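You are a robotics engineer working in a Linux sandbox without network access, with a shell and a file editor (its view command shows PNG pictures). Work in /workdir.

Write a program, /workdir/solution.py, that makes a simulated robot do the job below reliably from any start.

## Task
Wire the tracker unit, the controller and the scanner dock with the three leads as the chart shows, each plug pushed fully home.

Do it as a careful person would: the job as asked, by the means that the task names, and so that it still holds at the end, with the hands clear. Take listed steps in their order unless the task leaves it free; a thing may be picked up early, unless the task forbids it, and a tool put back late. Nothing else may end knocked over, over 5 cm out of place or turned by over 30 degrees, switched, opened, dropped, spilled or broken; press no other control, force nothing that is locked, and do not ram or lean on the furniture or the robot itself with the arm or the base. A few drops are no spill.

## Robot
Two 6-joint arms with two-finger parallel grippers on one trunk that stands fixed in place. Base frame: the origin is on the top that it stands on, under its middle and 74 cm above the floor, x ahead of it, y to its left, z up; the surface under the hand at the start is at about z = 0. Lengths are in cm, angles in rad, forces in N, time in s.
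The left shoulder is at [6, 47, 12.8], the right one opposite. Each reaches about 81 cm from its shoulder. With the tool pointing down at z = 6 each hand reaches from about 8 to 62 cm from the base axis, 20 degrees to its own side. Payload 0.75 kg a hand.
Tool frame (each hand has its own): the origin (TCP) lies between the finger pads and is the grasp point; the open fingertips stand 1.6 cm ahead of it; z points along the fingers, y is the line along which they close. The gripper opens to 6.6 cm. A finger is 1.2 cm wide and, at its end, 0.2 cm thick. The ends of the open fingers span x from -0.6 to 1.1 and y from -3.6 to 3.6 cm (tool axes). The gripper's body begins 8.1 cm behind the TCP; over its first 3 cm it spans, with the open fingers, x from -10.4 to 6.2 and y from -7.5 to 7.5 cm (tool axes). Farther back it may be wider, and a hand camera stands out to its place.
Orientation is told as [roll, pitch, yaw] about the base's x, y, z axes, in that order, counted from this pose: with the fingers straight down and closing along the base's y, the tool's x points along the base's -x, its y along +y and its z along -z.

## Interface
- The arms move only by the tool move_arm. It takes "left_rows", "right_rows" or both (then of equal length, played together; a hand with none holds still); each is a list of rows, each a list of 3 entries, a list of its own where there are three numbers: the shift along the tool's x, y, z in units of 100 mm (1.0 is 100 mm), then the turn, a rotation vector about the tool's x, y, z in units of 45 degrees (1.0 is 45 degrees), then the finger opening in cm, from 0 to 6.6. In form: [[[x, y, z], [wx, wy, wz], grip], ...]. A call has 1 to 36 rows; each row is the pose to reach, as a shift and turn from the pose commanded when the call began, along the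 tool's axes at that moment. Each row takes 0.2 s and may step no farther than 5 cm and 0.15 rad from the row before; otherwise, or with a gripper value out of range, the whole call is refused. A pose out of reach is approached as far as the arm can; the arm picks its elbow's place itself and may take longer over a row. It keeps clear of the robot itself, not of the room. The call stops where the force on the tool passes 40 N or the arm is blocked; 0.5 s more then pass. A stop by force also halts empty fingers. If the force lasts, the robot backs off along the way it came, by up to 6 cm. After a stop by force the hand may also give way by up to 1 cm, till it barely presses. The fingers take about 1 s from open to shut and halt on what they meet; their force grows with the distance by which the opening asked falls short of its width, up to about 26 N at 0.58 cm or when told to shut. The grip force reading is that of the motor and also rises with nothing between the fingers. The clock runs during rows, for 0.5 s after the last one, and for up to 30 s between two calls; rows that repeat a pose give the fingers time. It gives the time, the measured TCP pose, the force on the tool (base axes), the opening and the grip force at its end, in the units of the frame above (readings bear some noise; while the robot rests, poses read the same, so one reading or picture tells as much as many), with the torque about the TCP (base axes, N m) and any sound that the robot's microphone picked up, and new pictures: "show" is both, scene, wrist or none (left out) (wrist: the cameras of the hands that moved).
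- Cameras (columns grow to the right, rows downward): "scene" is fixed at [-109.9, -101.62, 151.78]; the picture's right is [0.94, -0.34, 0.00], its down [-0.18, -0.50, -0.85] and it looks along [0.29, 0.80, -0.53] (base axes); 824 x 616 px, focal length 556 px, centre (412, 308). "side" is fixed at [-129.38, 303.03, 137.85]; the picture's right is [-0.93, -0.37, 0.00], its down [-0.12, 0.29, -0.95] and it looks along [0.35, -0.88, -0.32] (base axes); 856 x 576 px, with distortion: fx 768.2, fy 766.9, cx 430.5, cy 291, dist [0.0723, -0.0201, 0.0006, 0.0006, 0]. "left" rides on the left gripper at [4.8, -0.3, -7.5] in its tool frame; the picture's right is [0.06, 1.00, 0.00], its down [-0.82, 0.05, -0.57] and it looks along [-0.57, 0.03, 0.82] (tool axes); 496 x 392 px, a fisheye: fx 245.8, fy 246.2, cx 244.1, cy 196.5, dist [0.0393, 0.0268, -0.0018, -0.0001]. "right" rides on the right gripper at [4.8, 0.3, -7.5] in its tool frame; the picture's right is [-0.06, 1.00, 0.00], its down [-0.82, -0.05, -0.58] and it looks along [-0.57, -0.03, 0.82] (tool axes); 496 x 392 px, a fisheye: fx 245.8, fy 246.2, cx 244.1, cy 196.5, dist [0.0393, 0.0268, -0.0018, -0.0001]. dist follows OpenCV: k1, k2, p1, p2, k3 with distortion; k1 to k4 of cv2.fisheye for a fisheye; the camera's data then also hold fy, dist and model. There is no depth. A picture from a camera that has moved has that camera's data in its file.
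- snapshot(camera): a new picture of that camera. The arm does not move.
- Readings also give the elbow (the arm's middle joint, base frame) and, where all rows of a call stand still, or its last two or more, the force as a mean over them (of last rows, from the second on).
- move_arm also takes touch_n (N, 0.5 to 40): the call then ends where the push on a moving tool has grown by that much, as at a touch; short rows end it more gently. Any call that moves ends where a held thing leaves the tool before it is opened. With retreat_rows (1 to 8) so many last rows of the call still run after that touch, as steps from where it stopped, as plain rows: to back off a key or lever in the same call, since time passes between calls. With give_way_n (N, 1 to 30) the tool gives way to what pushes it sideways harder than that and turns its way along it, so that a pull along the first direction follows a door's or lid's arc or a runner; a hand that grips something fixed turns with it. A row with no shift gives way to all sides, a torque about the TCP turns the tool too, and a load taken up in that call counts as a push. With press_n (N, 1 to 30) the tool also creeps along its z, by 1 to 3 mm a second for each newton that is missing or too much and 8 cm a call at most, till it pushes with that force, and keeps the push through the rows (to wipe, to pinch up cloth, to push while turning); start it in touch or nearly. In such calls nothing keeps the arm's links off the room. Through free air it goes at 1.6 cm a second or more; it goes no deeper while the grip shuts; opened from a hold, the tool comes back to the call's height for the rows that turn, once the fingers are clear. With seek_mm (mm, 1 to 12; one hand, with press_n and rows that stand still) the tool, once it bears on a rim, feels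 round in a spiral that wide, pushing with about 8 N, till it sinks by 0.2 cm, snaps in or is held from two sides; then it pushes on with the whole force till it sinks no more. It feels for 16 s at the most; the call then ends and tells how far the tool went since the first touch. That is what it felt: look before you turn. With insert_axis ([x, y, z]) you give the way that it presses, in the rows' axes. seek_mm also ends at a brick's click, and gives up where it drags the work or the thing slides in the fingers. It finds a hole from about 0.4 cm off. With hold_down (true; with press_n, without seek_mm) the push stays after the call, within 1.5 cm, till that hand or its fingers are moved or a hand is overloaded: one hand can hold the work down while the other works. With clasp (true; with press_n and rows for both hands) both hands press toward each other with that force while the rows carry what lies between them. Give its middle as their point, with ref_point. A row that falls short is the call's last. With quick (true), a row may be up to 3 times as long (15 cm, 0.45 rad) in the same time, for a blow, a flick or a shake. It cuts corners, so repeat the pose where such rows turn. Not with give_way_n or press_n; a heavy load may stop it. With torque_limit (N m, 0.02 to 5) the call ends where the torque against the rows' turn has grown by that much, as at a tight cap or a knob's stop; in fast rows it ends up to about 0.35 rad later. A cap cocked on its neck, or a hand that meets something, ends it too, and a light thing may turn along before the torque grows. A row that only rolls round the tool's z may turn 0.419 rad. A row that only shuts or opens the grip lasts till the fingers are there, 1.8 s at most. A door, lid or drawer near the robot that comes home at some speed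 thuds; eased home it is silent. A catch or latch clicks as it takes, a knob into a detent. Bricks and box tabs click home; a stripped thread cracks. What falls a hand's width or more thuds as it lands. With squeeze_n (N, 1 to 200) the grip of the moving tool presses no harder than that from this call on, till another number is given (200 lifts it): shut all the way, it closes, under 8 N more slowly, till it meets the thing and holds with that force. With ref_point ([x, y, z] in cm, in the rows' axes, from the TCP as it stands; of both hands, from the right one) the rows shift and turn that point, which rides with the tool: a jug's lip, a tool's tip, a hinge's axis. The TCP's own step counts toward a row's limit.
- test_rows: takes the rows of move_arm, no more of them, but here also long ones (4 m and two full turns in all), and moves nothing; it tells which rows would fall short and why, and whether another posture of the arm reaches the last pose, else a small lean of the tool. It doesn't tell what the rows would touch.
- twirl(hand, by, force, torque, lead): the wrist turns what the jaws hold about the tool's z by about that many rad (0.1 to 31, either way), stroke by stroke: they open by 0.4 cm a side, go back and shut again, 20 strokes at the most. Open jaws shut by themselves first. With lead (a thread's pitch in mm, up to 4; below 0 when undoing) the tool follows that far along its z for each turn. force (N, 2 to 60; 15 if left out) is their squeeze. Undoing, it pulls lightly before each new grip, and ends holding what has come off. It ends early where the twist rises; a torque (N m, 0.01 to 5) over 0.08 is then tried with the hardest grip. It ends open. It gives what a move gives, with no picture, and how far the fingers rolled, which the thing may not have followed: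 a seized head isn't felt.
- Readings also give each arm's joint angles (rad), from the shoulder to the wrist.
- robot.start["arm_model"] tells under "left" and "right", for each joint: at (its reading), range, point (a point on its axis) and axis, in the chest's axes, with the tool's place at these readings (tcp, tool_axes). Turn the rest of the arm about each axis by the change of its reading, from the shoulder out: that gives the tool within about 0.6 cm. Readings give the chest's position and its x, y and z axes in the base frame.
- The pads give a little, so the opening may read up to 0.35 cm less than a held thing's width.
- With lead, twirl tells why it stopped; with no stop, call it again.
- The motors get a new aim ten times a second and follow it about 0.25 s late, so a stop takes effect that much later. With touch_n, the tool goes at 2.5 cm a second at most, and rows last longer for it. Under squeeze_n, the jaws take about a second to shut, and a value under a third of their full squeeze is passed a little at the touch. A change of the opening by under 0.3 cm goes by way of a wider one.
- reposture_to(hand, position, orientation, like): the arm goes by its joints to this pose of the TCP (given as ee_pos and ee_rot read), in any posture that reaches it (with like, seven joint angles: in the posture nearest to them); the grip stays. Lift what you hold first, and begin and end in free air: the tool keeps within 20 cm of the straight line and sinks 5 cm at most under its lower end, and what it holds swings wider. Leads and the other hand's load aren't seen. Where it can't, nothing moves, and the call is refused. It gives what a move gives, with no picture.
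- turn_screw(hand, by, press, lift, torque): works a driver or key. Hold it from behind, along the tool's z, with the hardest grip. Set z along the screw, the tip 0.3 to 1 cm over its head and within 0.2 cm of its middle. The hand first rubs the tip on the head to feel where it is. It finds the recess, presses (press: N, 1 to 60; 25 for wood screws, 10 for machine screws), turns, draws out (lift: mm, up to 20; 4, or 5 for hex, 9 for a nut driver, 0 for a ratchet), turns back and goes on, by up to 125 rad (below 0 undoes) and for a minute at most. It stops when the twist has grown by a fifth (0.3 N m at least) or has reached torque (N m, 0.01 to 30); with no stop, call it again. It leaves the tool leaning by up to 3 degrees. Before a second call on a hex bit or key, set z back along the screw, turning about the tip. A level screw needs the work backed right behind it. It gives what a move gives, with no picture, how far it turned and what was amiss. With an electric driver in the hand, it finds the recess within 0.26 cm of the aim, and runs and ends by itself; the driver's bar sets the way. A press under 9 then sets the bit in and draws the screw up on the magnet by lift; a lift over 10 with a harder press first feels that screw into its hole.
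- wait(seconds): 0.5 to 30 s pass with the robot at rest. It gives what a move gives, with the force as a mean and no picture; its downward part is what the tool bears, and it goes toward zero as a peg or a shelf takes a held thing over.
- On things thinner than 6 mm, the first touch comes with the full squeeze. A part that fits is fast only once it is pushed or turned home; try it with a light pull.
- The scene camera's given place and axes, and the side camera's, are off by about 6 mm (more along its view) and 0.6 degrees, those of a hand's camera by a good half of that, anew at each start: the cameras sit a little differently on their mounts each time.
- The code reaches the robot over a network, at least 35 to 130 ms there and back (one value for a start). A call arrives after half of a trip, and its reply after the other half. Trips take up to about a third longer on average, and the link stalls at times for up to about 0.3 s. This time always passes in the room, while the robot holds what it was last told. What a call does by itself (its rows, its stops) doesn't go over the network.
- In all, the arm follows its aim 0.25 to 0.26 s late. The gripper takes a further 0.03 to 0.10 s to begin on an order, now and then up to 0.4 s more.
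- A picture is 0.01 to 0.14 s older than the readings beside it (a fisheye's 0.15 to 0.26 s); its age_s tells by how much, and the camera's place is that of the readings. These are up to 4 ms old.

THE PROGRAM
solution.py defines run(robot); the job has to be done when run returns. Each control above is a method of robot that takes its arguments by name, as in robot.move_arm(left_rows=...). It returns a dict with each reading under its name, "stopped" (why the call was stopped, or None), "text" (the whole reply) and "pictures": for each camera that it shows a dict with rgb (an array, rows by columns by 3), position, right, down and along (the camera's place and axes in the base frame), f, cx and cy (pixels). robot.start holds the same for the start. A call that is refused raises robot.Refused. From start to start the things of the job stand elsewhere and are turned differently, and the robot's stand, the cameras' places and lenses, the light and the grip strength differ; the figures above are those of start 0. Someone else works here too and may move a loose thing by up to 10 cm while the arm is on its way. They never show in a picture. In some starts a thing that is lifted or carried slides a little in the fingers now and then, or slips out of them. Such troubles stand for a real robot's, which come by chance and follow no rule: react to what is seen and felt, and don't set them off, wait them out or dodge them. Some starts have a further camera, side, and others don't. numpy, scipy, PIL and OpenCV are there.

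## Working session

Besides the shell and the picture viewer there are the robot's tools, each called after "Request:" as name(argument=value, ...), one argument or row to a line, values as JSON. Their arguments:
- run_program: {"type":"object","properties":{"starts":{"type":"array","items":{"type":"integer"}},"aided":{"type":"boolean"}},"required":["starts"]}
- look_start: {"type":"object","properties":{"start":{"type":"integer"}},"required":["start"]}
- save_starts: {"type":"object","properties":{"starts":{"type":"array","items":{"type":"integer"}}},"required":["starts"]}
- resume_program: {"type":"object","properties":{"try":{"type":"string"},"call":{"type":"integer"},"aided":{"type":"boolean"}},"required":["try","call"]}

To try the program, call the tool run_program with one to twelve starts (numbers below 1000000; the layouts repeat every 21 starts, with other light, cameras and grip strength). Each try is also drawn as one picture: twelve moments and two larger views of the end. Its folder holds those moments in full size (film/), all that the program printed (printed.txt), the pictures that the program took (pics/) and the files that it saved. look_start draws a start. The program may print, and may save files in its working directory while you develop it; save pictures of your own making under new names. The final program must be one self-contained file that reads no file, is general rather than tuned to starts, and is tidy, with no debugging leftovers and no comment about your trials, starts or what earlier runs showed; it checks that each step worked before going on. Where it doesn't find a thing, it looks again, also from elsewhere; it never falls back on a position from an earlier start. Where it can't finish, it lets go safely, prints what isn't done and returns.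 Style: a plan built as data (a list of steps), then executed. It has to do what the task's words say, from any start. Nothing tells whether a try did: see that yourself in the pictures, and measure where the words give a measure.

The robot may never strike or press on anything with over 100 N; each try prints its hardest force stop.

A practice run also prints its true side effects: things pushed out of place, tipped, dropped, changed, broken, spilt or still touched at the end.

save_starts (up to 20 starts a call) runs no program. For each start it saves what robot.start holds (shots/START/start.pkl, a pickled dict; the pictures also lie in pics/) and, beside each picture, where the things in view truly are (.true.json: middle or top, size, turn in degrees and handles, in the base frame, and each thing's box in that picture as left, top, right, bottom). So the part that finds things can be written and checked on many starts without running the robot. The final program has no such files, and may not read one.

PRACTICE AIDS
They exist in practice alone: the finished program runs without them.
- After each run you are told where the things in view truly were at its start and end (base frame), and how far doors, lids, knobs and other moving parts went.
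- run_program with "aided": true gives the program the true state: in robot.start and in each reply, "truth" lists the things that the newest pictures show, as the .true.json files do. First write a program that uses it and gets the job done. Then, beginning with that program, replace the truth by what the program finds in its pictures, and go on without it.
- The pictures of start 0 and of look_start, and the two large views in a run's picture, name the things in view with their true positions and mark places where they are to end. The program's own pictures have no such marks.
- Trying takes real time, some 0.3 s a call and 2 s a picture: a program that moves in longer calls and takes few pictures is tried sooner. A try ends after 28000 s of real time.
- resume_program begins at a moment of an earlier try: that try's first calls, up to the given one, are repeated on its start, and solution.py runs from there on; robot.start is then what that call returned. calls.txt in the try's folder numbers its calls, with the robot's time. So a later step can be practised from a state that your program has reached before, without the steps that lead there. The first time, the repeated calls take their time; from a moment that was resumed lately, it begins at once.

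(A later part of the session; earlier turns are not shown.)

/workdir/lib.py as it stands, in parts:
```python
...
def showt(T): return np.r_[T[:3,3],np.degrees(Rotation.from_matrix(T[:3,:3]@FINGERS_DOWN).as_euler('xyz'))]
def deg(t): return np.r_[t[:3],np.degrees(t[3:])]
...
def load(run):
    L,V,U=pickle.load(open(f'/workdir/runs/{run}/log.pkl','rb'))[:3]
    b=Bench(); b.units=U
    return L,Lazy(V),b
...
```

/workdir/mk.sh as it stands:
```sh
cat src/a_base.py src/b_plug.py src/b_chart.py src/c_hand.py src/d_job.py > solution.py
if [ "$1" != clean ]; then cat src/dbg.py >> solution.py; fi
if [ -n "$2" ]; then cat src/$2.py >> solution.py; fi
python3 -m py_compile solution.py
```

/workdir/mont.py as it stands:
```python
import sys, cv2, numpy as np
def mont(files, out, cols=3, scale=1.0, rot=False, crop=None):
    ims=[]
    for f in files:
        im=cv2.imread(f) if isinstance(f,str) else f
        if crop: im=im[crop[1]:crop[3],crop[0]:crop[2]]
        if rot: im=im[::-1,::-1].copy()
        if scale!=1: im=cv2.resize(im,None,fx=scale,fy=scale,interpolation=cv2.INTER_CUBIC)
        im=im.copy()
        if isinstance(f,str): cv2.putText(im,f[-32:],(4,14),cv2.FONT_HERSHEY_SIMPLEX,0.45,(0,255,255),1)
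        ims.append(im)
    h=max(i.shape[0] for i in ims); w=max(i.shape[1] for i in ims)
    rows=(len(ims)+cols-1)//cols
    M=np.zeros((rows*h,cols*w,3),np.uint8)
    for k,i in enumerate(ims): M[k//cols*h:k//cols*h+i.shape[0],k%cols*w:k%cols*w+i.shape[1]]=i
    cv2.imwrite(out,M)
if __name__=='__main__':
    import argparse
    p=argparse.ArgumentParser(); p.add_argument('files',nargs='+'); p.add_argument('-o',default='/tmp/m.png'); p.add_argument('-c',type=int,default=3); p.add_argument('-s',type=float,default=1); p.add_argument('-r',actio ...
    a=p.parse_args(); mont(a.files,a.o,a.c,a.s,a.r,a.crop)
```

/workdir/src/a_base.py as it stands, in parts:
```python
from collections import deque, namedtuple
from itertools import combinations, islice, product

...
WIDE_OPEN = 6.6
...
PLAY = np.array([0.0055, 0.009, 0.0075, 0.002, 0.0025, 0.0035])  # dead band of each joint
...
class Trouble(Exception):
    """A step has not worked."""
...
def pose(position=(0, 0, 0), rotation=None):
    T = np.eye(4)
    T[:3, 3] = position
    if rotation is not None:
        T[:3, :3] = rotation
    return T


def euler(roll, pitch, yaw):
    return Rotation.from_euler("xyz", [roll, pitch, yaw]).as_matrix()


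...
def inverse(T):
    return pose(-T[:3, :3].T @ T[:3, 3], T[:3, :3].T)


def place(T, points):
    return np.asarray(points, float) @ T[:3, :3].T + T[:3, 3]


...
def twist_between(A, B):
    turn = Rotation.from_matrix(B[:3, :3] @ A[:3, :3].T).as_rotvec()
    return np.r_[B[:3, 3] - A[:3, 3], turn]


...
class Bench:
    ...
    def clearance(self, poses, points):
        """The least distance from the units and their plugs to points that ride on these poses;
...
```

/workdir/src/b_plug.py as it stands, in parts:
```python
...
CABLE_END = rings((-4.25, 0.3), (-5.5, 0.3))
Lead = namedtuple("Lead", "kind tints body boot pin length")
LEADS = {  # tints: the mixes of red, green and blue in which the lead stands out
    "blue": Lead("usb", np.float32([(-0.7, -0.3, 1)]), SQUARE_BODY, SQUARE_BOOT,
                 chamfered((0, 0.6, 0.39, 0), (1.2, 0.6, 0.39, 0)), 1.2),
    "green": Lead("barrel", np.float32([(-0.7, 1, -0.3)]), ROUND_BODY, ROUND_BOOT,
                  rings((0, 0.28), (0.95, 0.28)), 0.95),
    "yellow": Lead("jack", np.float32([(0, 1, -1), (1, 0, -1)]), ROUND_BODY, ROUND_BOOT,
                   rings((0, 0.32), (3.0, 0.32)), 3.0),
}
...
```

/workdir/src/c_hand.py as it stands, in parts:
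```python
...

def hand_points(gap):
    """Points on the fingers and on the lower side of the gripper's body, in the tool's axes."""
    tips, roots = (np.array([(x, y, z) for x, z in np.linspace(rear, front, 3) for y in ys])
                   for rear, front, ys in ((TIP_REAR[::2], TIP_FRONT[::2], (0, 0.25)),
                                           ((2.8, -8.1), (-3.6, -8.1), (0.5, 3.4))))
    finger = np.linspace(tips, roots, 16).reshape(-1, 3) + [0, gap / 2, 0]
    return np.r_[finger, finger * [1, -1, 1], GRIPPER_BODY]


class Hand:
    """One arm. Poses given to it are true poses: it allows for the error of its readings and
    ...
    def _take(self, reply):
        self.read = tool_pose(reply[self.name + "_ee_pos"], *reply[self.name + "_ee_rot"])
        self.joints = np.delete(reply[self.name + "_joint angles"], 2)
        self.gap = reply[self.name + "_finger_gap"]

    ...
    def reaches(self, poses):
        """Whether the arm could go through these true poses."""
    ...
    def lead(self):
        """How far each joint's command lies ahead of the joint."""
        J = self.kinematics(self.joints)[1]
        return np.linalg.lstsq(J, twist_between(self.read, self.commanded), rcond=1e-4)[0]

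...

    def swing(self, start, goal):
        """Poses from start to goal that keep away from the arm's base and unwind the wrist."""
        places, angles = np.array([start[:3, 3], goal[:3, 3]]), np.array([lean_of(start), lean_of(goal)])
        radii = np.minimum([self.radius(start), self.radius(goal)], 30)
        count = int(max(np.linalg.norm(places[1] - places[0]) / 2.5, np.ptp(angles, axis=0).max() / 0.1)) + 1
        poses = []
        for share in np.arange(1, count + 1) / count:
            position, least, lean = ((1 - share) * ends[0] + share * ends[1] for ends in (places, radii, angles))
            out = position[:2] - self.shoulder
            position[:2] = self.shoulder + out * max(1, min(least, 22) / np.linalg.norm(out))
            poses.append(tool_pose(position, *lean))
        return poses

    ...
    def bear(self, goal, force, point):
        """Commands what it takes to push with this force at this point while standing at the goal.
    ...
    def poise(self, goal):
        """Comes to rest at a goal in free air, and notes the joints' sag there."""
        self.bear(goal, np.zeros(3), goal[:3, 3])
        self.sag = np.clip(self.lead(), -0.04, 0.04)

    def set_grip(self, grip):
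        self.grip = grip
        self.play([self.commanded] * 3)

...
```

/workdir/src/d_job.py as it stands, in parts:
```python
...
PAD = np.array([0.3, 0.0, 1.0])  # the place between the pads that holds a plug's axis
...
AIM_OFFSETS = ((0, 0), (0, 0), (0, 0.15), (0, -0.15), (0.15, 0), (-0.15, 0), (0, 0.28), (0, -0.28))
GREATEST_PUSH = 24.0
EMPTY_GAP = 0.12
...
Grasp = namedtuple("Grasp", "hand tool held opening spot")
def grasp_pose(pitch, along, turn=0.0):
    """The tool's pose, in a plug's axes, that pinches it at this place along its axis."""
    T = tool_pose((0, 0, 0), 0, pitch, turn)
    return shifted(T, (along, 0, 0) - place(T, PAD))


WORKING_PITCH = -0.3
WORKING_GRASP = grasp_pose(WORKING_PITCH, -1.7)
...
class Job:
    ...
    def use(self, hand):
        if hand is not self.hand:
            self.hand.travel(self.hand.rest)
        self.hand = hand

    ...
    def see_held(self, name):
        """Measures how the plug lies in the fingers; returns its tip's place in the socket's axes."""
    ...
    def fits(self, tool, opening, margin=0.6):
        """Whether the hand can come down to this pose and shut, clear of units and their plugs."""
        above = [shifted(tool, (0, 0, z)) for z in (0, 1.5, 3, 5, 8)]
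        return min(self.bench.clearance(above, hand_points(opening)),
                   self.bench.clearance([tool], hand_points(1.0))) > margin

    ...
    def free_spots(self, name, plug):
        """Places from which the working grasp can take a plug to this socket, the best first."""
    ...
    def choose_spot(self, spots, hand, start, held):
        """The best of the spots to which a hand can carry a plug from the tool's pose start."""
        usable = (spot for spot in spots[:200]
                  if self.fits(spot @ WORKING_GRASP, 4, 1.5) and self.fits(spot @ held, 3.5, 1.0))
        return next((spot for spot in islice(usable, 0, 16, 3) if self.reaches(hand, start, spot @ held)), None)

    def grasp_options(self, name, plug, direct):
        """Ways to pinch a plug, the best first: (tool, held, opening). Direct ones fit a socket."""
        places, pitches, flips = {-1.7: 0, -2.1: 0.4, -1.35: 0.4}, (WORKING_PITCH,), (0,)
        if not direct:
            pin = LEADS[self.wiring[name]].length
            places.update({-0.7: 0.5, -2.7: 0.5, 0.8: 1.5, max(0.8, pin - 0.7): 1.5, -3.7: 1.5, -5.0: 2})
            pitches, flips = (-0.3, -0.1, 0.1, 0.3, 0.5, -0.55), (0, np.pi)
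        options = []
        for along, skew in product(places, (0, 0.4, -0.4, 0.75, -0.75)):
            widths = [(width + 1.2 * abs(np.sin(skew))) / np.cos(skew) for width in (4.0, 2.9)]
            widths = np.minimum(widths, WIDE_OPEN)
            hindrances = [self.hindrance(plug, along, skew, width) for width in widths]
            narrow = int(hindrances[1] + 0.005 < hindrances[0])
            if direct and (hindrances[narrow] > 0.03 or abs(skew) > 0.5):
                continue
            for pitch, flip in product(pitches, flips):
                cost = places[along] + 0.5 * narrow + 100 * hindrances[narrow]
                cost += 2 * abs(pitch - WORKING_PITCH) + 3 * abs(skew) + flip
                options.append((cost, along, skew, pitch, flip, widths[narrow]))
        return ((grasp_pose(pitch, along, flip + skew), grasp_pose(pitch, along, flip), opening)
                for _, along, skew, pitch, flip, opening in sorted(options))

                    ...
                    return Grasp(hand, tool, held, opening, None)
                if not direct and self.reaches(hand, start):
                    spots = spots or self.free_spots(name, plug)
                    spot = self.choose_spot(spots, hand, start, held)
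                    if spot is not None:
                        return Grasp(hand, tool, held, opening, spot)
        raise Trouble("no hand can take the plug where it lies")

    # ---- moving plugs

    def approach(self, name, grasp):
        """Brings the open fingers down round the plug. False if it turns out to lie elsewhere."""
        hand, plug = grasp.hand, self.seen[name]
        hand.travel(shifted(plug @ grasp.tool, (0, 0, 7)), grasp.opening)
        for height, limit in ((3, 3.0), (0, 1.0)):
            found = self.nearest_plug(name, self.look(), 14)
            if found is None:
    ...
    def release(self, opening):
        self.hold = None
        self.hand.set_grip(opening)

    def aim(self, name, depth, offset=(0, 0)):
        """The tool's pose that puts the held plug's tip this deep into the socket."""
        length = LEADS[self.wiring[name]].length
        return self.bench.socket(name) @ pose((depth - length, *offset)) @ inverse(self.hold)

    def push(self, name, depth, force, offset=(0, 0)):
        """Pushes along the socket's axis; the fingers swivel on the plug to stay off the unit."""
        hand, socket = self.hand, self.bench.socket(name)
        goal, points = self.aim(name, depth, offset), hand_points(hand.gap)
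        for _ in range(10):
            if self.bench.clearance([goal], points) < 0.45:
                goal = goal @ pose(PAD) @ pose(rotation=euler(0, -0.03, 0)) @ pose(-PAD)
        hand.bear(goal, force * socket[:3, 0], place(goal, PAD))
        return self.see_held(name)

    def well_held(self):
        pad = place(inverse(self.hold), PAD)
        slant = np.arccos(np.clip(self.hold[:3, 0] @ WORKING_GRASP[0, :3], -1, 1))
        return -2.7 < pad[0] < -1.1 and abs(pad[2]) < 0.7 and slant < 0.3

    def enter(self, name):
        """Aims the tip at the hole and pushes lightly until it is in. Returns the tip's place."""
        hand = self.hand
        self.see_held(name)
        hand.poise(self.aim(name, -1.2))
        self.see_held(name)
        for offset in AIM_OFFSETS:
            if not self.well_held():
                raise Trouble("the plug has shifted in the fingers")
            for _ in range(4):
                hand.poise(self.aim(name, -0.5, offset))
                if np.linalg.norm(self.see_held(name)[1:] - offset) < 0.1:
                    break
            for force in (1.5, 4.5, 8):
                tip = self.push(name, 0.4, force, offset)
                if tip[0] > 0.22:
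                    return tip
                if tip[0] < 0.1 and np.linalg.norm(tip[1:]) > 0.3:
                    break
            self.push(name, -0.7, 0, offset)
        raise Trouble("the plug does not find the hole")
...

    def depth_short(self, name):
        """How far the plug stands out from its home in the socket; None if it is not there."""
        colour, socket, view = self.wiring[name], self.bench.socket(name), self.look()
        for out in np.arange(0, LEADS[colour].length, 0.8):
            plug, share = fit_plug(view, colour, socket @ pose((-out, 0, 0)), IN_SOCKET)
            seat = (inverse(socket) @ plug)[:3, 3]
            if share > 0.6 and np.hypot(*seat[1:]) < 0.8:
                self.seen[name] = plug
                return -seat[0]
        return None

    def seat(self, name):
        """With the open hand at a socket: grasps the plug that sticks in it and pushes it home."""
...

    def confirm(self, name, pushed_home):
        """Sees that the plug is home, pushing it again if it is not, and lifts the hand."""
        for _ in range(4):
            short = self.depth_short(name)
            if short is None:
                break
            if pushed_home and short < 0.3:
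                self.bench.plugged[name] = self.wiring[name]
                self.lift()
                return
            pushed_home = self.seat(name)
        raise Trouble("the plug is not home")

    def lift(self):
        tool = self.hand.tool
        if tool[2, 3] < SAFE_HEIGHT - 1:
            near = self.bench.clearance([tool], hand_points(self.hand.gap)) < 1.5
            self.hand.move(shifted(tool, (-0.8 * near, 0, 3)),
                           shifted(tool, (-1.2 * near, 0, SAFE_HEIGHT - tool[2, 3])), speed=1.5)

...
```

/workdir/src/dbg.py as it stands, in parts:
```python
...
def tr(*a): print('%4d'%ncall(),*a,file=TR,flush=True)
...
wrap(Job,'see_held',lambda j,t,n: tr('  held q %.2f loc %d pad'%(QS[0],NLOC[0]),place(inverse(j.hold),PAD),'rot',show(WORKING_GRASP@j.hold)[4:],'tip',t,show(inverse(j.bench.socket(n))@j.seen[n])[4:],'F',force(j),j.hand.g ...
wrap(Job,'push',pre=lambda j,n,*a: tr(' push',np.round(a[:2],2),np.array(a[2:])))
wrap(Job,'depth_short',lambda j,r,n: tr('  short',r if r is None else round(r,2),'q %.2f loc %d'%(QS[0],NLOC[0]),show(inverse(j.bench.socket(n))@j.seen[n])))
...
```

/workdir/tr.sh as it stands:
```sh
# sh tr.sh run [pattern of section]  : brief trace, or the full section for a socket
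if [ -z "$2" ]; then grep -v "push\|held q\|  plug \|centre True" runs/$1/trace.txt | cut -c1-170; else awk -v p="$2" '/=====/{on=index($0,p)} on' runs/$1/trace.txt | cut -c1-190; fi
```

```bash
cd /workdir; cat > /tmp/po.py <<'EOF'
import sys; sys.path.insert(0,'/workdir')
from lib import *
run=sys.argv[1]; a,b=int(sys.argv[2]),int(sys.argv[3])
L,V,bench=load(run)
class R: start=pickle.load(open('shots/%d/start.pkl'%int(run.split('start')[1]),'rb'))
H={n:Hand(R,n) for n in ('left','right')}
for i,(n,k,r) in enumerate(L,1):
    if n=='move_arm':
        for h in H.values():
            if h.name+'_rows' in k:
                s,w,g=k[h.name+'_rows'][-1]
                h.commanded=h.commanded@pose(np.array(s)*10,cv2.Rodrigues(np.array(w)*np.pi/4)[0]); h._take(r)
                if "is now the measured" in r['text']: h.commanded=h.read
                if a<=i<=b:
                    v=dict.get(V,i+1)
                    print(i,len(k[h.name+'_rows']),'cmd',showt(h.commanded)[:3].round(2),'read',h.read[:3,3].round(2),'lead/PLAY',(h.lead()/PLAY).round(2), '' if v is None else deg(twist_between(v['read'],v['tool'])).round(2))
EOF
python3 /tmp/po.py 016_start7 43 66; python3 /tmp/po.py 016_start7 334 352;  sh tr.sh 016_start7 TRIGGER | grep held | head -12
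```

```text
44 11 cmd [ 23.24 -32.3    5.89] read [ 23.32 -32.12   6.16] lead/PLAY [-0.62  0.69  0.6   0.68 -0.65 -0.6 ] [ 0.28  0.01 -0.24 -1.04  0.02 -0.75]
46 16 cmd [ 24.54 -31.96   6.35] read [ 24.53 -31.97   6.39] lead/PLAY [-0.26 -0.09  0.33  0.23 -2.23  0.31] [ 0.24 -0.   -0.22 -0.99  0.   -0.78]
48 15 cmd [ 25.29 -32.09   6.17] read [ 25.16 -32.22   6.06] lead/PLAY [-0.24 -0.22 -0.22  0.04 -2.29 -1.61] [ 0.22 -0.   -0.21 -1.02  0.08 -0.71]
50 14 cmd [ 25.42 -31.97   6.31] read [ 25.38 -32.     6.22] lead/PLAY [-0.15 -0.15 -0.29  0.56  0.66 -0.22] [ 0.2  -0.02 -0.19 -1.07 -0.21 -0.85]
52 14 cmd [ 25.36 -32.06   6.26] read [ 25.24 -32.28   6.21] lead/PLAY [ 0.34  0.23 -0.31 -0.61 -3.46  0.03] [ 0.24  0.02 -0.22 -0.98  0.12 -0.69]
54 14 cmd [ 25.42 -31.88   6.23] read [ 25.19 -32.03   6.03] lead/PLAY [-0.47 -0.19 -0.64 -1.02 -1.65 -0.34] [ 0.2   0.01 -0.19 -1.19 -0.24 -0.92]
56 15 cmd [ 26.58 -31.99   6.44] read [ 26.04 -32.1    6.04] lead/PLAY [-1.49 -0.6  -1.   -5.01 -3.14 -0.05] [ 0.19  0.07 -0.21 -1.04 -0.09 -0.85]
58 14 cmd [ 26.98 -32.09   6.55] read [ 26.26 -32.18   6.06] lead/PLAY [-1.81 -0.43 -1.73 -6.12 -2.05  2.03] [ 0.17  0.1  -0.2  -0.92  0.15 -0.68]
60 14 cmd [ 27.3 -32.1   6.6] read [ 26.37 -32.16   6.01] lead/PLAY [ -2.03  -0.62  -1.93 -10.56  -3.33   4.43] [ 0.14  0.04 -0.23 -0.77  0.06 -0.66]
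62 14 cmd [ 27.66 -32.11   6.75] read [ 26.73 -32.11   6.1 ] lead/PLAY [-2.98 -1.14 -1.56 -8.45 -4.29  0.3 ] [ 0.23 -0.04 -0.22 -0.6   0.41 -0.53]
64 15 cmd [ 26.98 -31.92   6.44] read [ 26.71 -32.1    6.12] lead/PLAY [-0.5  -0.92 -0.42 -0.04 -3.1  -1.22] [ 0.26 -0.06 -0.25 -0.7   0.52 -0.58]
66 3 cmd [ 26.98 -31.92   6.44] read [ 26.81 -32.01   6.23] lead/PLAY [-0.49 -0.68 -0.2   0.27 -1.98 -0.61] [ 0.23  0.01 -0.23 -0.97  0.3  -0.88]
334 6 cmd [ 17.64 -25.21   3.44] read [ 17.81 -25.71   3.41] lead/PLAY [ 0.    0.42 -0.63 12.97 -5.93 -6.97] [ 0.66  0.19 -0.3  -1.12 -0.32 -0.81]
337 14 cmd [ 21.5  -39.64   5.43] read [ 21.54 -39.43   6.1 ] lead/PLAY [-2.55  3.43  0.94  1.34 -7.05 -2.24] [ 0.32  0.15 -0.3  -0.87  1.1  -0.88]
339 15 cmd [ 22.32 -39.67   5.83] read [ 22.28 -39.65   6.2 ] lead/PLAY [-2.02  2.36  0.17  3.96 -5.4  -5.5 ] [ 0.22  0.08 -0.3  -0.51  1.   -0.45]
341 15 cmd [ 23.05 -39.68   5.76] read [ 22.93 -39.7    6.08] lead/PLAY [-1.65  2.22  0.09  2.44 -6.4  -4.52] [ 0.18  0.1  -0.28 -0.42  0.82 -0.44]
343 15 cmd [ 24.17 -39.65   5.86] read [ 23.56 -39.96   5.78] lead/PLAY [-0.69  2.24 -1.54 -2.   -8.87 -1.11] [ 0.2   0.12 -0.3  -0.35  1.04 -0.43]
345 15 cmd [ 22.95 -39.67   5.79] read [ 22.91 -39.73   6.12] lead/PLAY [-1.28  2.2   0.05  3.84 -5.26 -4.35] [ 0.21  0.11 -0.27 -1.12  0.9  -1.05]
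347 14 cmd [ 23.15 -39.65   5.77] read [ 23.25 -39.74   6.25] lead/PLAY [-0.34  2.57  0.38  4.66 -4.88 -3.38] [ 0.24  0.15 -0.31 -0.81  1.13 -0.78]
349 14 cmd [ 22.9  -39.62   5.64] read [ 22.9  -39.77   6.02] lead/PLAY [ 0.4   2.54  0.13  1.49 -5.67 -0.67] [ 0.19  0.15 -0.3  -0.6   1.01 -0.66]
351 14 cmd [ 23.02 -39.56   5.74] read [ 23.06 -39.65   6.11] lead/PLAY [-0.94  1.84  0.48  5.19 -6.06 -5.7 ] [ 0.23  0.16 -0.3  -0.97  1.09 -0.97]
 335   held q 0.98 loc 0 pad [-1.77  0.   -0.19] rot [-0.18 -0.46] tip [-5.97 16.08 -3.1 ] [ 4.32 26.3 ] F [-0.22 -0.52 -3.  ] 1.46
 338   held q 1.00 loc 38 pad [-1.75 -0.   -0.22] rot [-0.12 -0.2 ] tip [-1.88  0.29 -0.13] [1.15 0.07] F [0.37 0.68 1.75] 1.46
 340   held q 0.99 loc 38 pad [-1.75  0.   -0.22] rot [-0.05 -0.2 ] tip [-1.23  0.02  0.1 ] [-0.26  0.23] F [ 0.93  1.49 -0.8 ] 1.46
 342   held q 1.00 loc 36 pad [-1.74 -0.   -0.23] rot [-0.05 -0.13] tip [-0.63 -0.02 -0.03] [0.08 0.09] F [ 1.08  0.7  -0.6 ] 1.46
 344   held q 0.99 loc 30 pad [-1.74 -0.   -0.22] rot [ 0.   -0.08] tip [ 0.01 -0.26 -0.43] [1.1  0.08] F [-4.98 -0.65 -2.71] 1.46
 346   held q 1.00 loc 32 pad [-1.74 -0.   -0.23] rot [ 0.01 -0.15] tip [-0.61 -0.12  0.06] [-0.3  -0.66] F [-0.57 -0.37  0.05] 1.46
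 348   held q 0.99 loc 31 pad [-1.74 -0.   -0.23] rot [-0.02 -0.08] tip [-0.24 -0.    0.15] [-0.32  0.13] F [1.24 0.33 0.14] 1.46
 350   held q 1.00 loc 38 pad [-1.75 -0.   -0.21] rot [-0.17 -0.1 ] tip [-0.63 -0.03 -0.12] [0.15 0.17] F [-1.3   0.64  0.14] 1.46
 352   held q 0.97 loc 36 pad [-1.74 -0.   -0.23] rot [-0.02 -0.05] tip [-0.45  0.03 -0.03] [ 0.26 -0.56] F [ 2.38 -0.25 -1.1 ] 1.46
 354   held q 0.97 loc 25 pad [-1.75  0.   -0.22] rot [-0.52 -0.14] tip [0.19 0.03 0.08] [-0.93  0.09] F [-1.24 -1.43 -1.26] 1.46
 356   held q 1.00 loc 20 pad [-1.75 -0.   -0.23] rot [-1.97 -0.32] tip [0.53 0.01 0.09] [-1.68 -0.04] F [-1.88  0.21 -1.7 ] 1.45
 358   held q 1.00 loc 21 pad [-1.75 -0.   -0.24] rot [-2.4  -0.25] tip [ 0.82 -0.    0.08] [-0.23  0.4 ] F [-1.86 -0.69 -3.08] 1.45
```

```bash
cd /workdir; python3 - <<'EOF'
p='src/c_hand.py'; s=open(p).read()
s=s.replace("        self.sag = np.clip(self.lead(), -0.04, 0.04)\n\n    def set_grip","        self.sag = np.clip(0.4 * self.sag + 0.6 * self.lead(), -0.04, 0.04)\n\n    def set_grip")
s=s.replace('''    def swing(''','''    def room(self, T, gap):
        """Roughly how far the hand at this pose stays from the arm's own base and from the trunk."""
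        points = place(T, hand_points(gap))
        columns = ((self.shoulder, 11, 9), ((0, 0), 5.5, 4), ((0, 0), 2, np.inf))  # axis, radius, top
        return min(np.maximum(np.hypot(*(points[:, :2] - axis).T) - radius, points[:, 2] - top).min()
                   for axis, radius, top in columns)

    def swing(''')
s=s.replace("def hand_points(gap):","@lru_cache(32)\ndef hand_points(gap):")
open(p,'w').write(s)
p='src/a_base.py'; s=open(p).read()
s=s.replace("from itertools","from functools import lru_cache\nfrom itertools")
open(p,'w').write(s)

p='src/d_job.py'; s=open(p).read()
a=s.index('    def grasp_options('); b=s.index('    # ---- moving plugs')
s=s[:a]+'''    def grasp_options(self, name, plug, hand, direct):
        """Ways to pinch a plug, the best first: (tool, held, opening). Direct ones fit a socket."""
        places, pitches, flips = {-1.7: 0, -2.1: 0.4, -1.35: 0.4}, (WORKING_PITCH,), (0,)
        if not direct:
            end = max(0.8, LEADS[self.wiring[name]].length - 0.6)
            places.update({-0.7: 0.5, -2.7: 0.5, 0.8: 1.5, end: 1.5, -3.7: 1.5, -5.0: 2})
            pitches, flips = (-0.55, -0.3, -0.1, 0.1, 0.3, 0.5), (0, np.pi)
        options = []
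        for along, skew, width in product(places, (0, 0.4, -0.4, 0.75, -0.75), (4.0, 2.9)):
            opening = min((width + 1.2 * abs(np.sin(skew))) / np.cos(skew), WIDE_OPEN)
            hindrance = self.hindrance(plug, along, skew, opening)
            if direct and (hindrance > 0.03 or abs(skew) > 0.5):
                continue
            for pitch, flip in product(pitches, flips):
                tool = grasp_pose(pitch, along, flip + skew)
                room = hand.room(plug @ tool, opening)
                cost = (places[along] + (4 - width) / 2 + 2 * abs(pitch - WORKING_PITCH) + 3 * abs(skew)
                        + flip + 100 * hindrance + 3 * max(0, 1 - room))
                if room > -1.5:
                    options.append((cost, tool, grasp_pose(pitch, along, flip), opening))
        return (option[1:] for option in sorted(options, key=lambda option: option[0])
                if self.fits(plug @ option[1], option[3]))

    def choose_grasp(self, name, plug):
        """The best way to take a plug: straight to its socket, or else to a better place."""
        socket, spots = self.bench.socket(name), None
        hands = sorted(self.hands, key=lambda hand: hand is not self.hand)
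        for direct, hand in product((True, False), hands):
            if hand.radius(plug) > 59 or direct and hand.radius(socket) > 57:
                continue
            for tool, held, opening in islice(self.grasp_options(name, plug, hand, direct), 120):
                self.use(hand)
                if abs(hand.grip - opening) > 0.4 and hand.room(plug @ tool, WIDE_OPEN) < 2.5:
                    hand.set_grip(opening)  # the reach is reckoned with the fingers as they stand
                start = plug @ tool @ pose((0.3, 0, 0))
                if direct and self.reaches(hand, start, socket @ held):
                    return Grasp(hand, tool, held, opening, None)
                if not direct and self.reaches(hand, start):
                    spots = spots or self.free_spots(name, plug)
                    spot = self.choose_spot(spots, hand, start, held)
                    if spot is not None:
                        return Grasp(hand, tool, held, opening, spot)
        raise Trouble("no hand can take the plug where it lies")

'''+s[b:]
a=s.index('    def aim('); b=s.index('    def depth_short')
s=s[:a]+'''    def aim(self, name, depth, offset=(0, 0)):
        """The tool's pose that puts the held plug's tip this deep into the socket."""
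        length = LEADS[self.wiring[name]].length
        return self.bench.socket(name) @ pose((depth - length, *offset)) @ inverse(self.hold)

    def push(self, name, stance, depth, force, offset):
        """Pushes along the socket's axis with the tool turned as in the stance; the fingers swivel
        on the plug only to stay off the unit. Returns the tip's place."""
        hand = self.hand
        pinched = place(self.hold, place(inverse(self.hold), PAD) * [1, 0, 0])
        point = place(self.aim(name, depth, offset), pinched)
        for swivel in np.arange(0, 0.3, 0.03):
            goal = pose(point, stance[:3, :3] @ euler(0, -swivel, 0)) @ pose(-pinched)
            if self.bench.clearance([goal], hand_points(hand.gap)) > 0.45:
                break
        hand.bear(goal, force * self.bench.socket(name)[:3, 0], point)
        return self.see_held(name)

    def well_held(self):
        pad = place(inverse(self.hold), PAD)
        slant = np.arccos(np.clip(self.hold[:3, 0] @ WORKING_GRASP[0, :3], -1, 1))
        return -2.7 < pad[0] < -1.1 and abs(pad[2]) < 0.7 and slant < 0.3

    def enter(self, name):
        """Aims the tip at the hole and pushes lightly until it is in. Returns the tip's place."""
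        hand = self.hand
        self.see_held(name)
        hand.poise(self.aim(name, -1.2))
        self.see_held(name)
        for offset in np.array(AIM_OFFSETS) + (0, LEADS[self.wiring[name]].rise):
            if not self.well_held():
                raise Trouble("the plug has shifted in the fingers")
            for _ in range(4):
                hand.poise(self.aim(name, -0.6, offset))
                if np.linalg.norm(self.see_held(name)[1:] - offset) < 0.13:
                    break
            stance = self.aim(name, 0)
            for force in (1.5, 4.5, 8):
                tip = self.push(name, stance, 0.3, force, offset)
                if tip[0] > 0.22:
                    return tip
                if tip[0] < 0.1 and np.linalg.norm(tip[1:]) > 0.3:
                    break
            self.push(name, stance, -0.7, 0, offset)
        raise Trouble("the plug does not find the hole")

    def drive_home(self, name, tip):
        """Pushes harder and harder until the plug has snapped in and goes no further, then lets
        go of it. Tells whether it got that far."""
        hand, length = self.hand, LEADS[self.wiring[name]].length
        stance, offset = self.aim(name, 0), np.clip(tip[1:], -0.15, 0.15)
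        force, home = 4.0, False
        while force <= GREATEST_PUSH and not home:
            before, tip = tip, self.push(name, stance, min(tip[0] + 0.3, length), force, offset)
            advance = tip[0] - before[0]
            home = force >= FIRM_PUSH and advance < 0.06 and tip[0] > length - 0.3
            force = max(force + (3 if advance < 0.15 else 0.3), FIRM_PUSH * ("snap" in hand.heard))
            if not self.well_held():
                break
        if self.push(name, stance, tip[0], 0, offset)[0] < 0.5 * length:
            raise Trouble("the plug does not go in")
        self.release(3.2)
        return home

'''+s[b:]
s=s.replace("GREATEST_PUSH = 24.0","FIRM_PUSH, GREATEST_PUSH = 16.0, 26.0")
a=s.index('    def confirm('); b=s.index('    def lift(')
s=s[:a]+'''    def confirm(self, name, pushed_home):
        """Sees that the plug is home, pushing it again if it is not, and lifts the hand."""
        for allowed in (0.16, 0.2, 0.25, 0.3):
            short = self.depth_short(name)
            if short is None:
                break
            if pushed_home and short < allowed:
                self.bench.plugged[name] = self.wiring[name]
                self.lift()
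                return
            pushed_home = self.seat(name)
        raise Trouble("the plug is not home")

'''+s[b:]
open(p,'w').write(s)

p='src/b_plug.py'; s=open(p).read()
s=s.replace('"kind tints body boot pin length"','"kind tints body boot pin length rise"')
s=s.replace("(1.2, 0.6, 0.39, 0)), 1.2)","(1.2, 0.6, 0.39, 0)), 1.2, 0.0)").replace("(0.95, 0.28)), 0.95)","(0.95, 0.28)), 0.95, 0.08)").replace("(3.0, 0.32)), 3.0)","(3.0, 0.32)), 3.0, 0.08)")
open(p,'w').write(s)
p='src/dbg.py'; s=open(p).read()
s=s.replace("pre=lambda j,n,*a: tr(' push'","pre=lambda j,n,st,*a: tr(' push'")
open(p,'w').write(s)
EOF
sh mk.sh
```

```text
(no output)
```

Request:
run_program(
  starts=[0,1,2,3,4,6,8,9,10,12],
)

```text
start 0: the program ran to its end; ended at 798 s after 460 calls; force stops 0; side effects: none; picture: runs/019_start0/film.png
truly, at the start (base frame, cm): blue lead middle [9.3, 27.5, 0.3]; blue plug middle [19.2, 38.4, 0.8], turned -97.0 degrees; blue plug middle [16.3, 14.6, 0.8], turned -97.0 degrees; green lead middle [14.6, -5.8, 0.3]; green plug middle [21.9, 6.4, 0.8], turned -85.0 degrees; green plug middle [23.9, -16.5, 0.8], turned -85.0 degrees; yellow lead middle [3.2, 17.3, 0.3]; yellow plug middle [21.8, 52.8, 0.8], turned -95.0 degrees; yellow plug middle [15.5, -20.9, 0.8], turned -95.0 degrees; wiring chart middle [57.3, 18.1, 13.3], turned -93.0 degrees
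truly, at the end (base frame, cm): blue lead middle [18.7, 20.6, 3.4]; blue plug middle [27.0, 32.5, 5.0], turned -90.0 degrees; blue plug middle [27.0, 8.5, 5.0], turned -90.0 degrees; green lead middle [17.6, -14.2, 3.0]; green plug middle [26.9, -5.5, 5.0], turned -89.0 degrees; green plug middle [26.9, -22.5, 5.0], turned -90.0 degrees; yellow lead middle [10.9, 6.3, 1.4]; yellow plug middle [27.9, 40.0, 5.0], turned -89.0 degrees; yellow plug middle [27.9, -30.0, 5.0], turned -90.0 degrees; lead carton middle [59.0, -37.0, 3.5], turned -96.0 degrees; wiring chart middle [57.3, 18.1, 13.3], turned -93.0 degrees
all three leads are connected

start 1: the program ran to its end; ended at 759 s after 417 calls; force stops 0; side effects: none; picture: runs/019_start1/film.png
truly, at the start (base frame, cm): blue lead middle [8.7, 20.9, 0.3]; blue plug middle [21.1, 28.8, 0.8], turned -112.0 degrees; blue plug middle [12.1, 6.6, 0.8], turned -112.0 degrees; green lead middle [10.3, -3.4, 0.9]; green plug middle [20.0, 7.9, 0.8], turned -98.0 degrees; green plug middle [16.7, -14.9, 0.8], turned -98.0 degrees; yellow lead middle [1.5, 3.4, 0.3]; yellow plug middle [19.5, 39.4, 0.8], turned -94.0 degrees; yellow plug middle [14.6, -34.5, 0.8], turned -94.0 degrees; wiring chart middle [55.5, 0.5, 13.3], turned -91.0 degrees; lead carton middle [59.0, -37.0, 3.5], turned -96.0 degrees
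truly, at the end (base frame, cm): blue lead middle [18.9, 21.3, 4.7]; blue plug middle [27.0, 32.6, 5.0], turned -94.0 degrees; blue plug middle [27.0, 8.5, 5.0], turned -90.0 degrees; green lead middle [17.7, -15.3, 4.1]; green plug middle [26.9, -5.5, 5.0], turned -91.0 degrees; green plug middle [26.9, -22.5, 5.0], turned -90.0 degrees; yellow lead middle [10.0, 5.4, 1.3]; yellow plug middle [27.9, 40.0, 5.0], turned -90.0 degrees; yellow plug middle [27.9, -30.0, 5.0], turned -90.0 degrees; lead carton middle [59.0, -37.0, 3.5], turned -96.0 degrees
all three leads are connected

start 2: the program ran to its end; ended at 1318 s after 770 calls; force stops 1, the hardest at 44 N; side effects: none; picture: runs/019_start2/film.png
truly, at the start (base frame, cm): blue lead middle [7.3, 8.1, 0.3]; blue plug middle [12.7, 21.8, 0.8], turned -76.0 degrees; blue plug middle [18.4, -1.5, 0.8], turned -76.0 degrees; green lead middle [9.3, -27.1, 0.3]; green plug middle [13.8, -13.7, 0.8], turned -73.0 degrees; green plug middle [20.6, -35.7, 0.8], turned -73.0 degrees; yellow lead middle [3.3, -4.7, 0.3]; yellow plug middle [18.6, 32.4, 0.8], turned -90.0 degrees; yellow plug middle [19.2, -41.6, 0.8], turned -89.0 degrees; lead carton middle [59.0, -47.0, 3.5], turned -96.0 degrees
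truly, at the end (base frame, cm): blue lead middle [18.7, 10.5, 3.3]; blue plug middle [27.0, 22.5, 5.0], turned -90.0 degrees; blue plug middle [27.0, -1.5, 5.0], turned -90.0 degrees; green lead middle [17.4, -23.9, 3.5]; green plug middle [26.9, -15.5, 5.0], turned -92.0 degrees; green plug middle [26.9, -32.5, 5.0], turned -90.0 degrees; yellow lead middle [10.1, -5.2, 1.6]; yellow plug middle [27.9, 30.0, 5.0], turned -90.0 degrees; yellow plug middle [27.9, -40.0, 5.0], turned -90.0 degrees; lead carton middle [59.0, -47.0, 3.5], turned -96.0 degrees
connect DATA: the plug does not go in
connect TRIGGER: there is no free way for the plug
while laying the plug down: the right hand does not reach that far
connect POWER: the fingers closed on nothing
connect TRIGGER: stopped in row 6 (right hand): the force on the tool passed its limit at 44 N (the readings are from after the stop); the commanded pose is now the measured one
connect POWER: the plug does not find the hole
all three leads are connected

start 3: the program ran to its end; ended at 865 s after 503 calls; force stops 5, the hardest at 44 N; side effects: none; picture: runs/019_start3/film.png
truly, at the start (base frame, cm): blue lead middle [9.1, 21.7, 0.3]; blue plug middle [13.9, 35.6, 0.8], turned -73.0 degrees; blue plug middle [20.8, 12.6, 0.8], turned -73.0 degrees; green lead middle [2.1, -6.5, 0.5]; green plug middle [6.7, 7.1, 0.8], turned -71.0 degrees; green plug middle [13.4, -14.8, 0.8], turned -72.0 degrees; yellow lead middle [5.3, 5.0, 0.3]; yellow plug middle [22.4, 41.2, 0.8], turned -93.0 degrees; yellow plug middle [19.1, -32.7, 0.8], turned -97.0 degrees; wiring chart middle [59.2, 3.4, 13.3], turned -91.0 degrees
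truly, at the end (base frame, cm): blue lead middle [14.1, 19.1, 1.7]; blue plug middle [14.2, 35.4, 0.8], turned -47.0 degrees; blue plug middle [27.0, 8.5, 5.0], turned -90.0 degrees; green lead middle [17.5, -14.1, 3.1]; green plug middle [26.9, -5.5, 5.0], turned -90.0 degrees; green plug middle [26.9, -22.5, 5.0], turned -89.0 degrees; yellow lead middle [10.0, 5.4, 1.3]; yellow plug middle [27.9, 40.0, 5.0], turned -90.0 degrees; yellow plug middle [27.9, -30.0, 5.0], turned -90.0 degrees; lead carton middle [59.0, -37.0, 3.5], turned -96.0 degrees
connect SENSOR: stopped in row 4 (left hand): the arm was blocked; the commanded pose is now the measured one
connect DATA: stopped in row 3 (left hand): the force on the tool passed its limit at 44 N (the readings are from after the stop); the commanded pose is now the measured one
connect DATA: stopped in row 1 (left hand): the force on the tool passed its limit at 40 N (the readings are from after the stop); the commanded pose is now the measured one
connect DATA: stopped in row 2 (left hand): the force on the tool passed its limit at 41 N (the readings are from after the stop); the commanded pose is now the measured one
connect DATA: stopped in row 3 (left hand): the force on the tool passed its limit at 40 N (the readings are from after the stop); the commanded pose is now the measured one
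connect DATA: stopped in row 3 (left hand): the force on the tool passed its limit at 41 N (the readings are from after the stop); the commanded pose is now the measured one
not connected: DATA

start 4: the program crashed; ended at 1587 s after 1095 calls; force stops 0; side effects: none; picture: runs/019_start4/film.png
truly, at the start (base frame, cm): blue lead middle [8.9, 16.0, 0.3]; blue plug middle [18.4, 27.0, 0.8], turned -95.0 degrees; blue plug middle [16.3, 3.1, 0.8], turned -95.0 degrees; green lead middle [0.2, -5.3, 0.5]; green plug middle [5.4, 7.9, 0.8], turned -76.0 degrees; green plug middle [11.1, -14.4, 0.8], turned -75.0 degrees; yellow lead middle [6.3, 2.6, 0.3]; yellow plug middle [23.1, 39.0, 0.8], turned -92.0 degrees; yellow plug middle [20.6, -34.9, 0.8], turned -92.0 degrees; wiring chart middle [59.7, 14.9, 13.3], turned -87.0 degrees; lead carton middle [59.0, -37.0, 3.5], turned -96.0 degrees
truly, at the end (base frame, cm): blue lead middle [18.7, 20.7, 3.3]; blue plug middle [27.0, 32.5, 4.9], turned -90.0 degrees; blue plug middle [27.0, 8.5, 5.0], turned -90.0 degrees; green lead middle [6.5, -13.0, 0.3]; green plug middle [7.5, 3.2, 0.8], turned -42.0 degrees; green plug middle [18.7, -23.1, 0.8], turned -85.0 degrees; yellow lead middle [8.0, 3.1, 0.8]; yellow plug middle [27.9, 40.0, 5.0], turned -90.0 degrees; yellow plug middle [20.6, -35.0, 0.8], turned -95.0 degrees; wiring chart middle [59.7, 14.9, 13.3], turned -87.0 degrees
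oes not reach that far
connect CAMERA: the right hand does not reach that far
connect CAMERA: the right hand does not reach that far
connect CAMERA: the right hand does not reach that far
check CAMERA: the right hand does not reach that far
connect CAMERA: the right hand does not reach that far
connect CAMERA: the right hand does not reach that far
connect CAMERA: the right hand does not reach that far
connect CAMERA: the right hand does not reach that far
check CAMERA: the right hand does not reach that far
connect CAMERA: the right hand does not reach that far
connect CAMERA: the right hand does not reach that far
connect CAMERA: the right hand does not reach that far
connect CAMERA: the right hand does not reach that far
check CAMERA: the right hand does not reach that far
connect CAMERA: the right hand does not reach that far
connect CAMERA: the right hand does not reach that far
connect CAMERA: the right hand does not reach that far
connect CAMERA: the right hand does not reach that far
check CAMERA: the right hand does not reach that far
Traceback (most recent call last):
  File "solution.py", line 1498, in run
    try: _run(robot)
         ~~~~^^^^^^^
  File "solution.py", line 1429, in run
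    execute(job, make_plan(job))
    ~~~~~~~^^^^^^^^^^^^^^^^^^^^^
  File "solution.py", line 1411, in execute
    job.connect(name)
    ~~~~~~~~~~~^^^^^^
  File "solution.py", line 1466, in g
    r=f(self,*a,**k)
  File "solution.py", line 1333, in connect
    grasp = self.choose_grasp(name, self.find(name))
                                    ~~~~~~~~~^^^^^^
  File "solution.py", line 1045, in find
    self.search([self.wiring[name]], attempt)
    ~~~~~~~~~~~^^^^^^^^^^^^^^^^^^^^^^^^^^^^^^
  File "solution.py", line 1466, in g
    r=f(self,*a,**k)
  File "solution.py", line 1006, in search
    self.assign(colour, [T for _, T in sorted(sightings[colour], key=lambda entry: -entry[0])])
    ~~~~~~~~~~~^^^^^^^^^^^^^^^^^^^^^^^^^^^^^^^^^^^^^^^^^^^^^^^^^^^^^^^^^^^^^^^^^^^^^^^^^^^^^^^^
  File "solution.py", line 1019, in assign
    self.seen.update({empty[i]: plugs[j] for i, j in zip(*linear_sum_assignment(costs))})
                                                          ~~~~~~~~~~~~~~~~~~~~~^^^^^^^
ValueError: expected a matrix (2-D array), got a 1 array

start 6: the program ran to its end; ended at 745 s after 461 calls; force stops 0; side effects: none; picture: runs/019_start6/film.png
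truly, at the start (base frame, cm): blue lead middle [2.7, 21.8, 0.4]; blue plug middle [14.7, 30.4, 0.8], turned -109.0 degrees; blue plug middle [6.8, 7.6, 0.8], turned -109.0 degrees; green lead middle [5.9, -12.9, 0.4]; green plug middle [14.8, -2.5, 0.8], turned -99.0 degrees; green plug middle [13.5, -25.6, 0.8], turned -100.0 degrees; yellow lead middle [8.0, 13.1, 0.3]; yellow plug middle [24.5, 49.5, 0.8], turned -91.0 degrees; yellow plug middle [22.9, -24.5, 0.8], turned -94.0 degrees; wiring chart middle [56.4, 8.5, 13.3], turned -90.0 degrees
truly, at the end (base frame, cm): blue lead middle [18.7, 20.5, 3.2]; blue plug middle [27.0, 32.5, 4.9], turned -90.0 degrees; blue plug middle [27.0, 8.5, 5.0], turned -90.0 degrees; green lead middle [17.4, -14.0, 3.5]; green plug middle [26.9, -5.5, 5.0], turned -91.0 degrees; green plug middle [26.9, -22.5, 5.0], turned -90.0 degrees; yellow lead middle [16.7, 4.9, 3.0]; yellow plug middle [27.9, 40.0, 5.0], turned -90.0 degrees; yellow plug middle [27.9, -30.0, 5.0], turned -91.0 degrees; lead carton middle [59.0, -37.0, 3.5], turned -96.0 degrees
all three leads are connected

start 8: the program did not end by itself; ended at 496 s after 314 calls; force stops 0; side effects: none; picture: runs/019_start8/film.png
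truly, at the start (base frame, cm): blue lead middle [8.1, 26.7, 0.3]; blue plug middle [21.6, 32.5, 0.8], turned -122.0 degrees; blue plug middle [9.1, 12.0, 0.8], turned -121.0 degrees; green lead middle [9.1, -7.1, 0.3]; green plug middle [20.9, 0.7, 0.8], turned -111.0 degrees; green plug middle [12.7, -20.9, 0.8], turned -111.0 degrees; yellow lead middle [5.4, 2.3, 0.3]; yellow plug middle [19.4, 39.9, 0.8], turned -88.0 degrees; yellow plug middle [22.4, -34.0, 0.8], turned -88.0 degrees; wiring chart middle [61.3, 5.4, 13.3], turned -89.0 degrees; lead carton middle [59.0, -37.0, 3.5], turned -96.0 degrees
truly, at the end (base frame, cm): blue lead middle [18.7, 20.6, 3.2]; blue plug middle [27.0, 32.5, 4.9], turned -90.0 degrees; blue plug middle [27.0, 8.5, 5.0], turned -90.0 degrees; green lead middle [17.5, -14.0, 3.2]; green plug middle [26.9, -5.5, 5.0], turned -90.0 degrees; green plug middle [26.9, -22.5, 5.0], turned -90.0 degrees; yellow lead middle [8.8, 2.8, 0.8]; yellow plug middle [27.9, 40.0, 5.0], turned -90.0 degrees; yellow plug middle [22.4, -34.0, 0.8], turned -91.0 degrees; lead carton middle [59.0, -37.0, 3.5], turned -96.0 degrees

start 9: the program ran to its end; ended at 723 s after 403 calls; force stops 0; side effects: none; picture: runs/019_start9/film.png
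truly, at the start (base frame, cm): blue lead middle [12.0, 20.1, 0.3]; blue plug middle [23.7, 29.0, 0.8], turned -107.0 degrees; blue plug middle [16.6, 6.1, 0.8], turned -107.0 degrees; green lead middle [3.0, -4.0, 0.3]; green plug middle [5.6, 10.0, 0.8], turned -65.0 degrees; green plug middle [15.4, -10.8, 0.8], turned -65.0 degrees; yellow lead middle [1.8, 5.6, 0.3]; yellow plug middle [21.9, 40.5, 0.8], turned -97.0 degrees; yellow plug middle [12.9, -33.0, 0.8], turned -97.0 degrees; wiring chart middle [55.9, 6.4, 13.3], turned -93.0 degrees; lead carton middle [59.0, -37.0, 3.5], turned -96.0 degrees
truly, at the end (base frame, cm): blue lead middle [18.9, 20.5, 2.7]; blue plug middle [27.0, 32.5, 4.9], turned -90.0 degrees; blue plug middle [27.0, 8.5, 5.0], turned -90.0 degrees; green lead middle [17.6, -13.9, 2.8]; green plug middle [26.9, -5.5, 5.0], turned -91.0 degrees; green plug middle [26.9, -22.5, 5.0], turned -90.0 degrees; yellow lead middle [9.9, 5.6, 1.3]; yellow plug middle [27.9, 40.0, 5.0], turned -90.0 degrees; yellow plug middle [27.9, -30.0, 5.0], turned -90.0 degrees; lead carton middle [59.0, -37.0, 3.5], turned -96.0 degrees
all three leads are connected

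start 10: the program did not end by itself; ended at 613 s after 358 calls; force stops 0; side effects: none; picture: runs/019_start10/film.png
truly, at the start (base frame, cm): blue lead middle [3.2, 19.6, 0.4]; blue plug middle [10.8, 31.8, 0.8], turned -88.0 degrees; blue plug middle [12.9, 8.5, 0.8], turned -86.0 degrees; green lead middle [11.4, -9.6, 0.3]; green plug middle [22.8, -1.1, 0.8], turned -108.0 degrees; green plug middle [15.8, -23.1, 0.8], turned -108.0 degrees; yellow lead middle [7.6, -9.2, 0.3]; yellow plug middle [19.0, 29.3, 0.8], turned -85.0 degrees; yellow plug middle [27.1, -44.3, 0.8], turned -84.0 degrees; wiring chart middle [57.9, -2.4, 13.3], turned -82.0 degrees; lead carton middle [59.0, -37.0, 3.5], turned -96.0 degrees
truly, at the end (base frame, cm): blue lead middle [18.8, 20.6, 3.1]; blue plug middle [27.0, 32.5, 4.9], turned -91.0 degrees; blue plug middle [27.0, 8.5, 5.0], turned -90.0 degrees; green lead middle [17.5, -14.0, 3.1]; green plug middle [26.9, -5.5, 5.0], turned -90.0 degrees; green plug middle [26.9, -22.5, 5.0], turned -90.0 degrees; yellow lead middle [13.4, 3.3, 1.2]; yellow plug middle [27.9, 40.0, 5.0], turned -90.0 degrees; yellow plug middle [27.9, -30.0, 5.0], turned -90.0 degrees; lead carton middle [59.0, -37.0, 3.5], turned -96.0 degrees; wiring chart middle [57.9, -2.4, 13.3], turned -82.0 degrees

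start 12: the program did not end by itself; ended at 439 s after 265 calls; force stops 0; side effects: blue lead a is still touched; picture: runs/019_start12/film.png
truly, at the start (base frame, cm): blue lead middle [9.3, 24.6, 0.3]; blue plug middle [22.6, 31.0, 0.8], turned -119.0 degrees; blue plug middle [11.0, 10.0, 0.8], turned -119.0 degrees; green lead middle [8.9, -8.6, 0.3]; green plug middle [18.4, 1.9, 0.8], turned -96.0 degrees; green plug middle [15.8, -21.0, 0.8], turned -96.0 degrees; yellow lead middle [0.5, 0.3, 0.3]; yellow plug middle [17.3, 36.7, 0.8], turned -92.0 degrees; yellow plug middle [14.8, -37.3, 0.8], turned -92.0 degrees; wiring chart middle [56.8, 4.7, 13.3], turned -89.0 degrees; lead carton middle [59.0, -37.0, 3.5], turned -96.0 degrees
truly, at the end (base frame, cm): blue lead middle [18.1, 20.5, 3.3]; blue plug middle [25.8, 32.7, 4.9], turned -89.0 degrees; blue plug middle [27.0, 8.5, 5.0], turned -90.0 degrees; green lead middle [17.5, -13.9, 3.4]; green plug middle [26.8, -5.5, 5.0], turned -90.0 degrees; green plug middle [26.9, -22.5, 5.0], turned -90.0 degrees; yellow lead middle [6.3, 2.8, 0.8]; yellow plug middle [27.9, 40.0, 5.0], turned -90.0 degrees; yellow plug middle [14.7, -37.3, 0.8], turned -103.0 degrees; lead carton middle [59.0, -37.0, 3.5], turned -96.0 degrees; wiring chart middle [56.8, 4.7, 13.3], turned -89.0 degrees
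```

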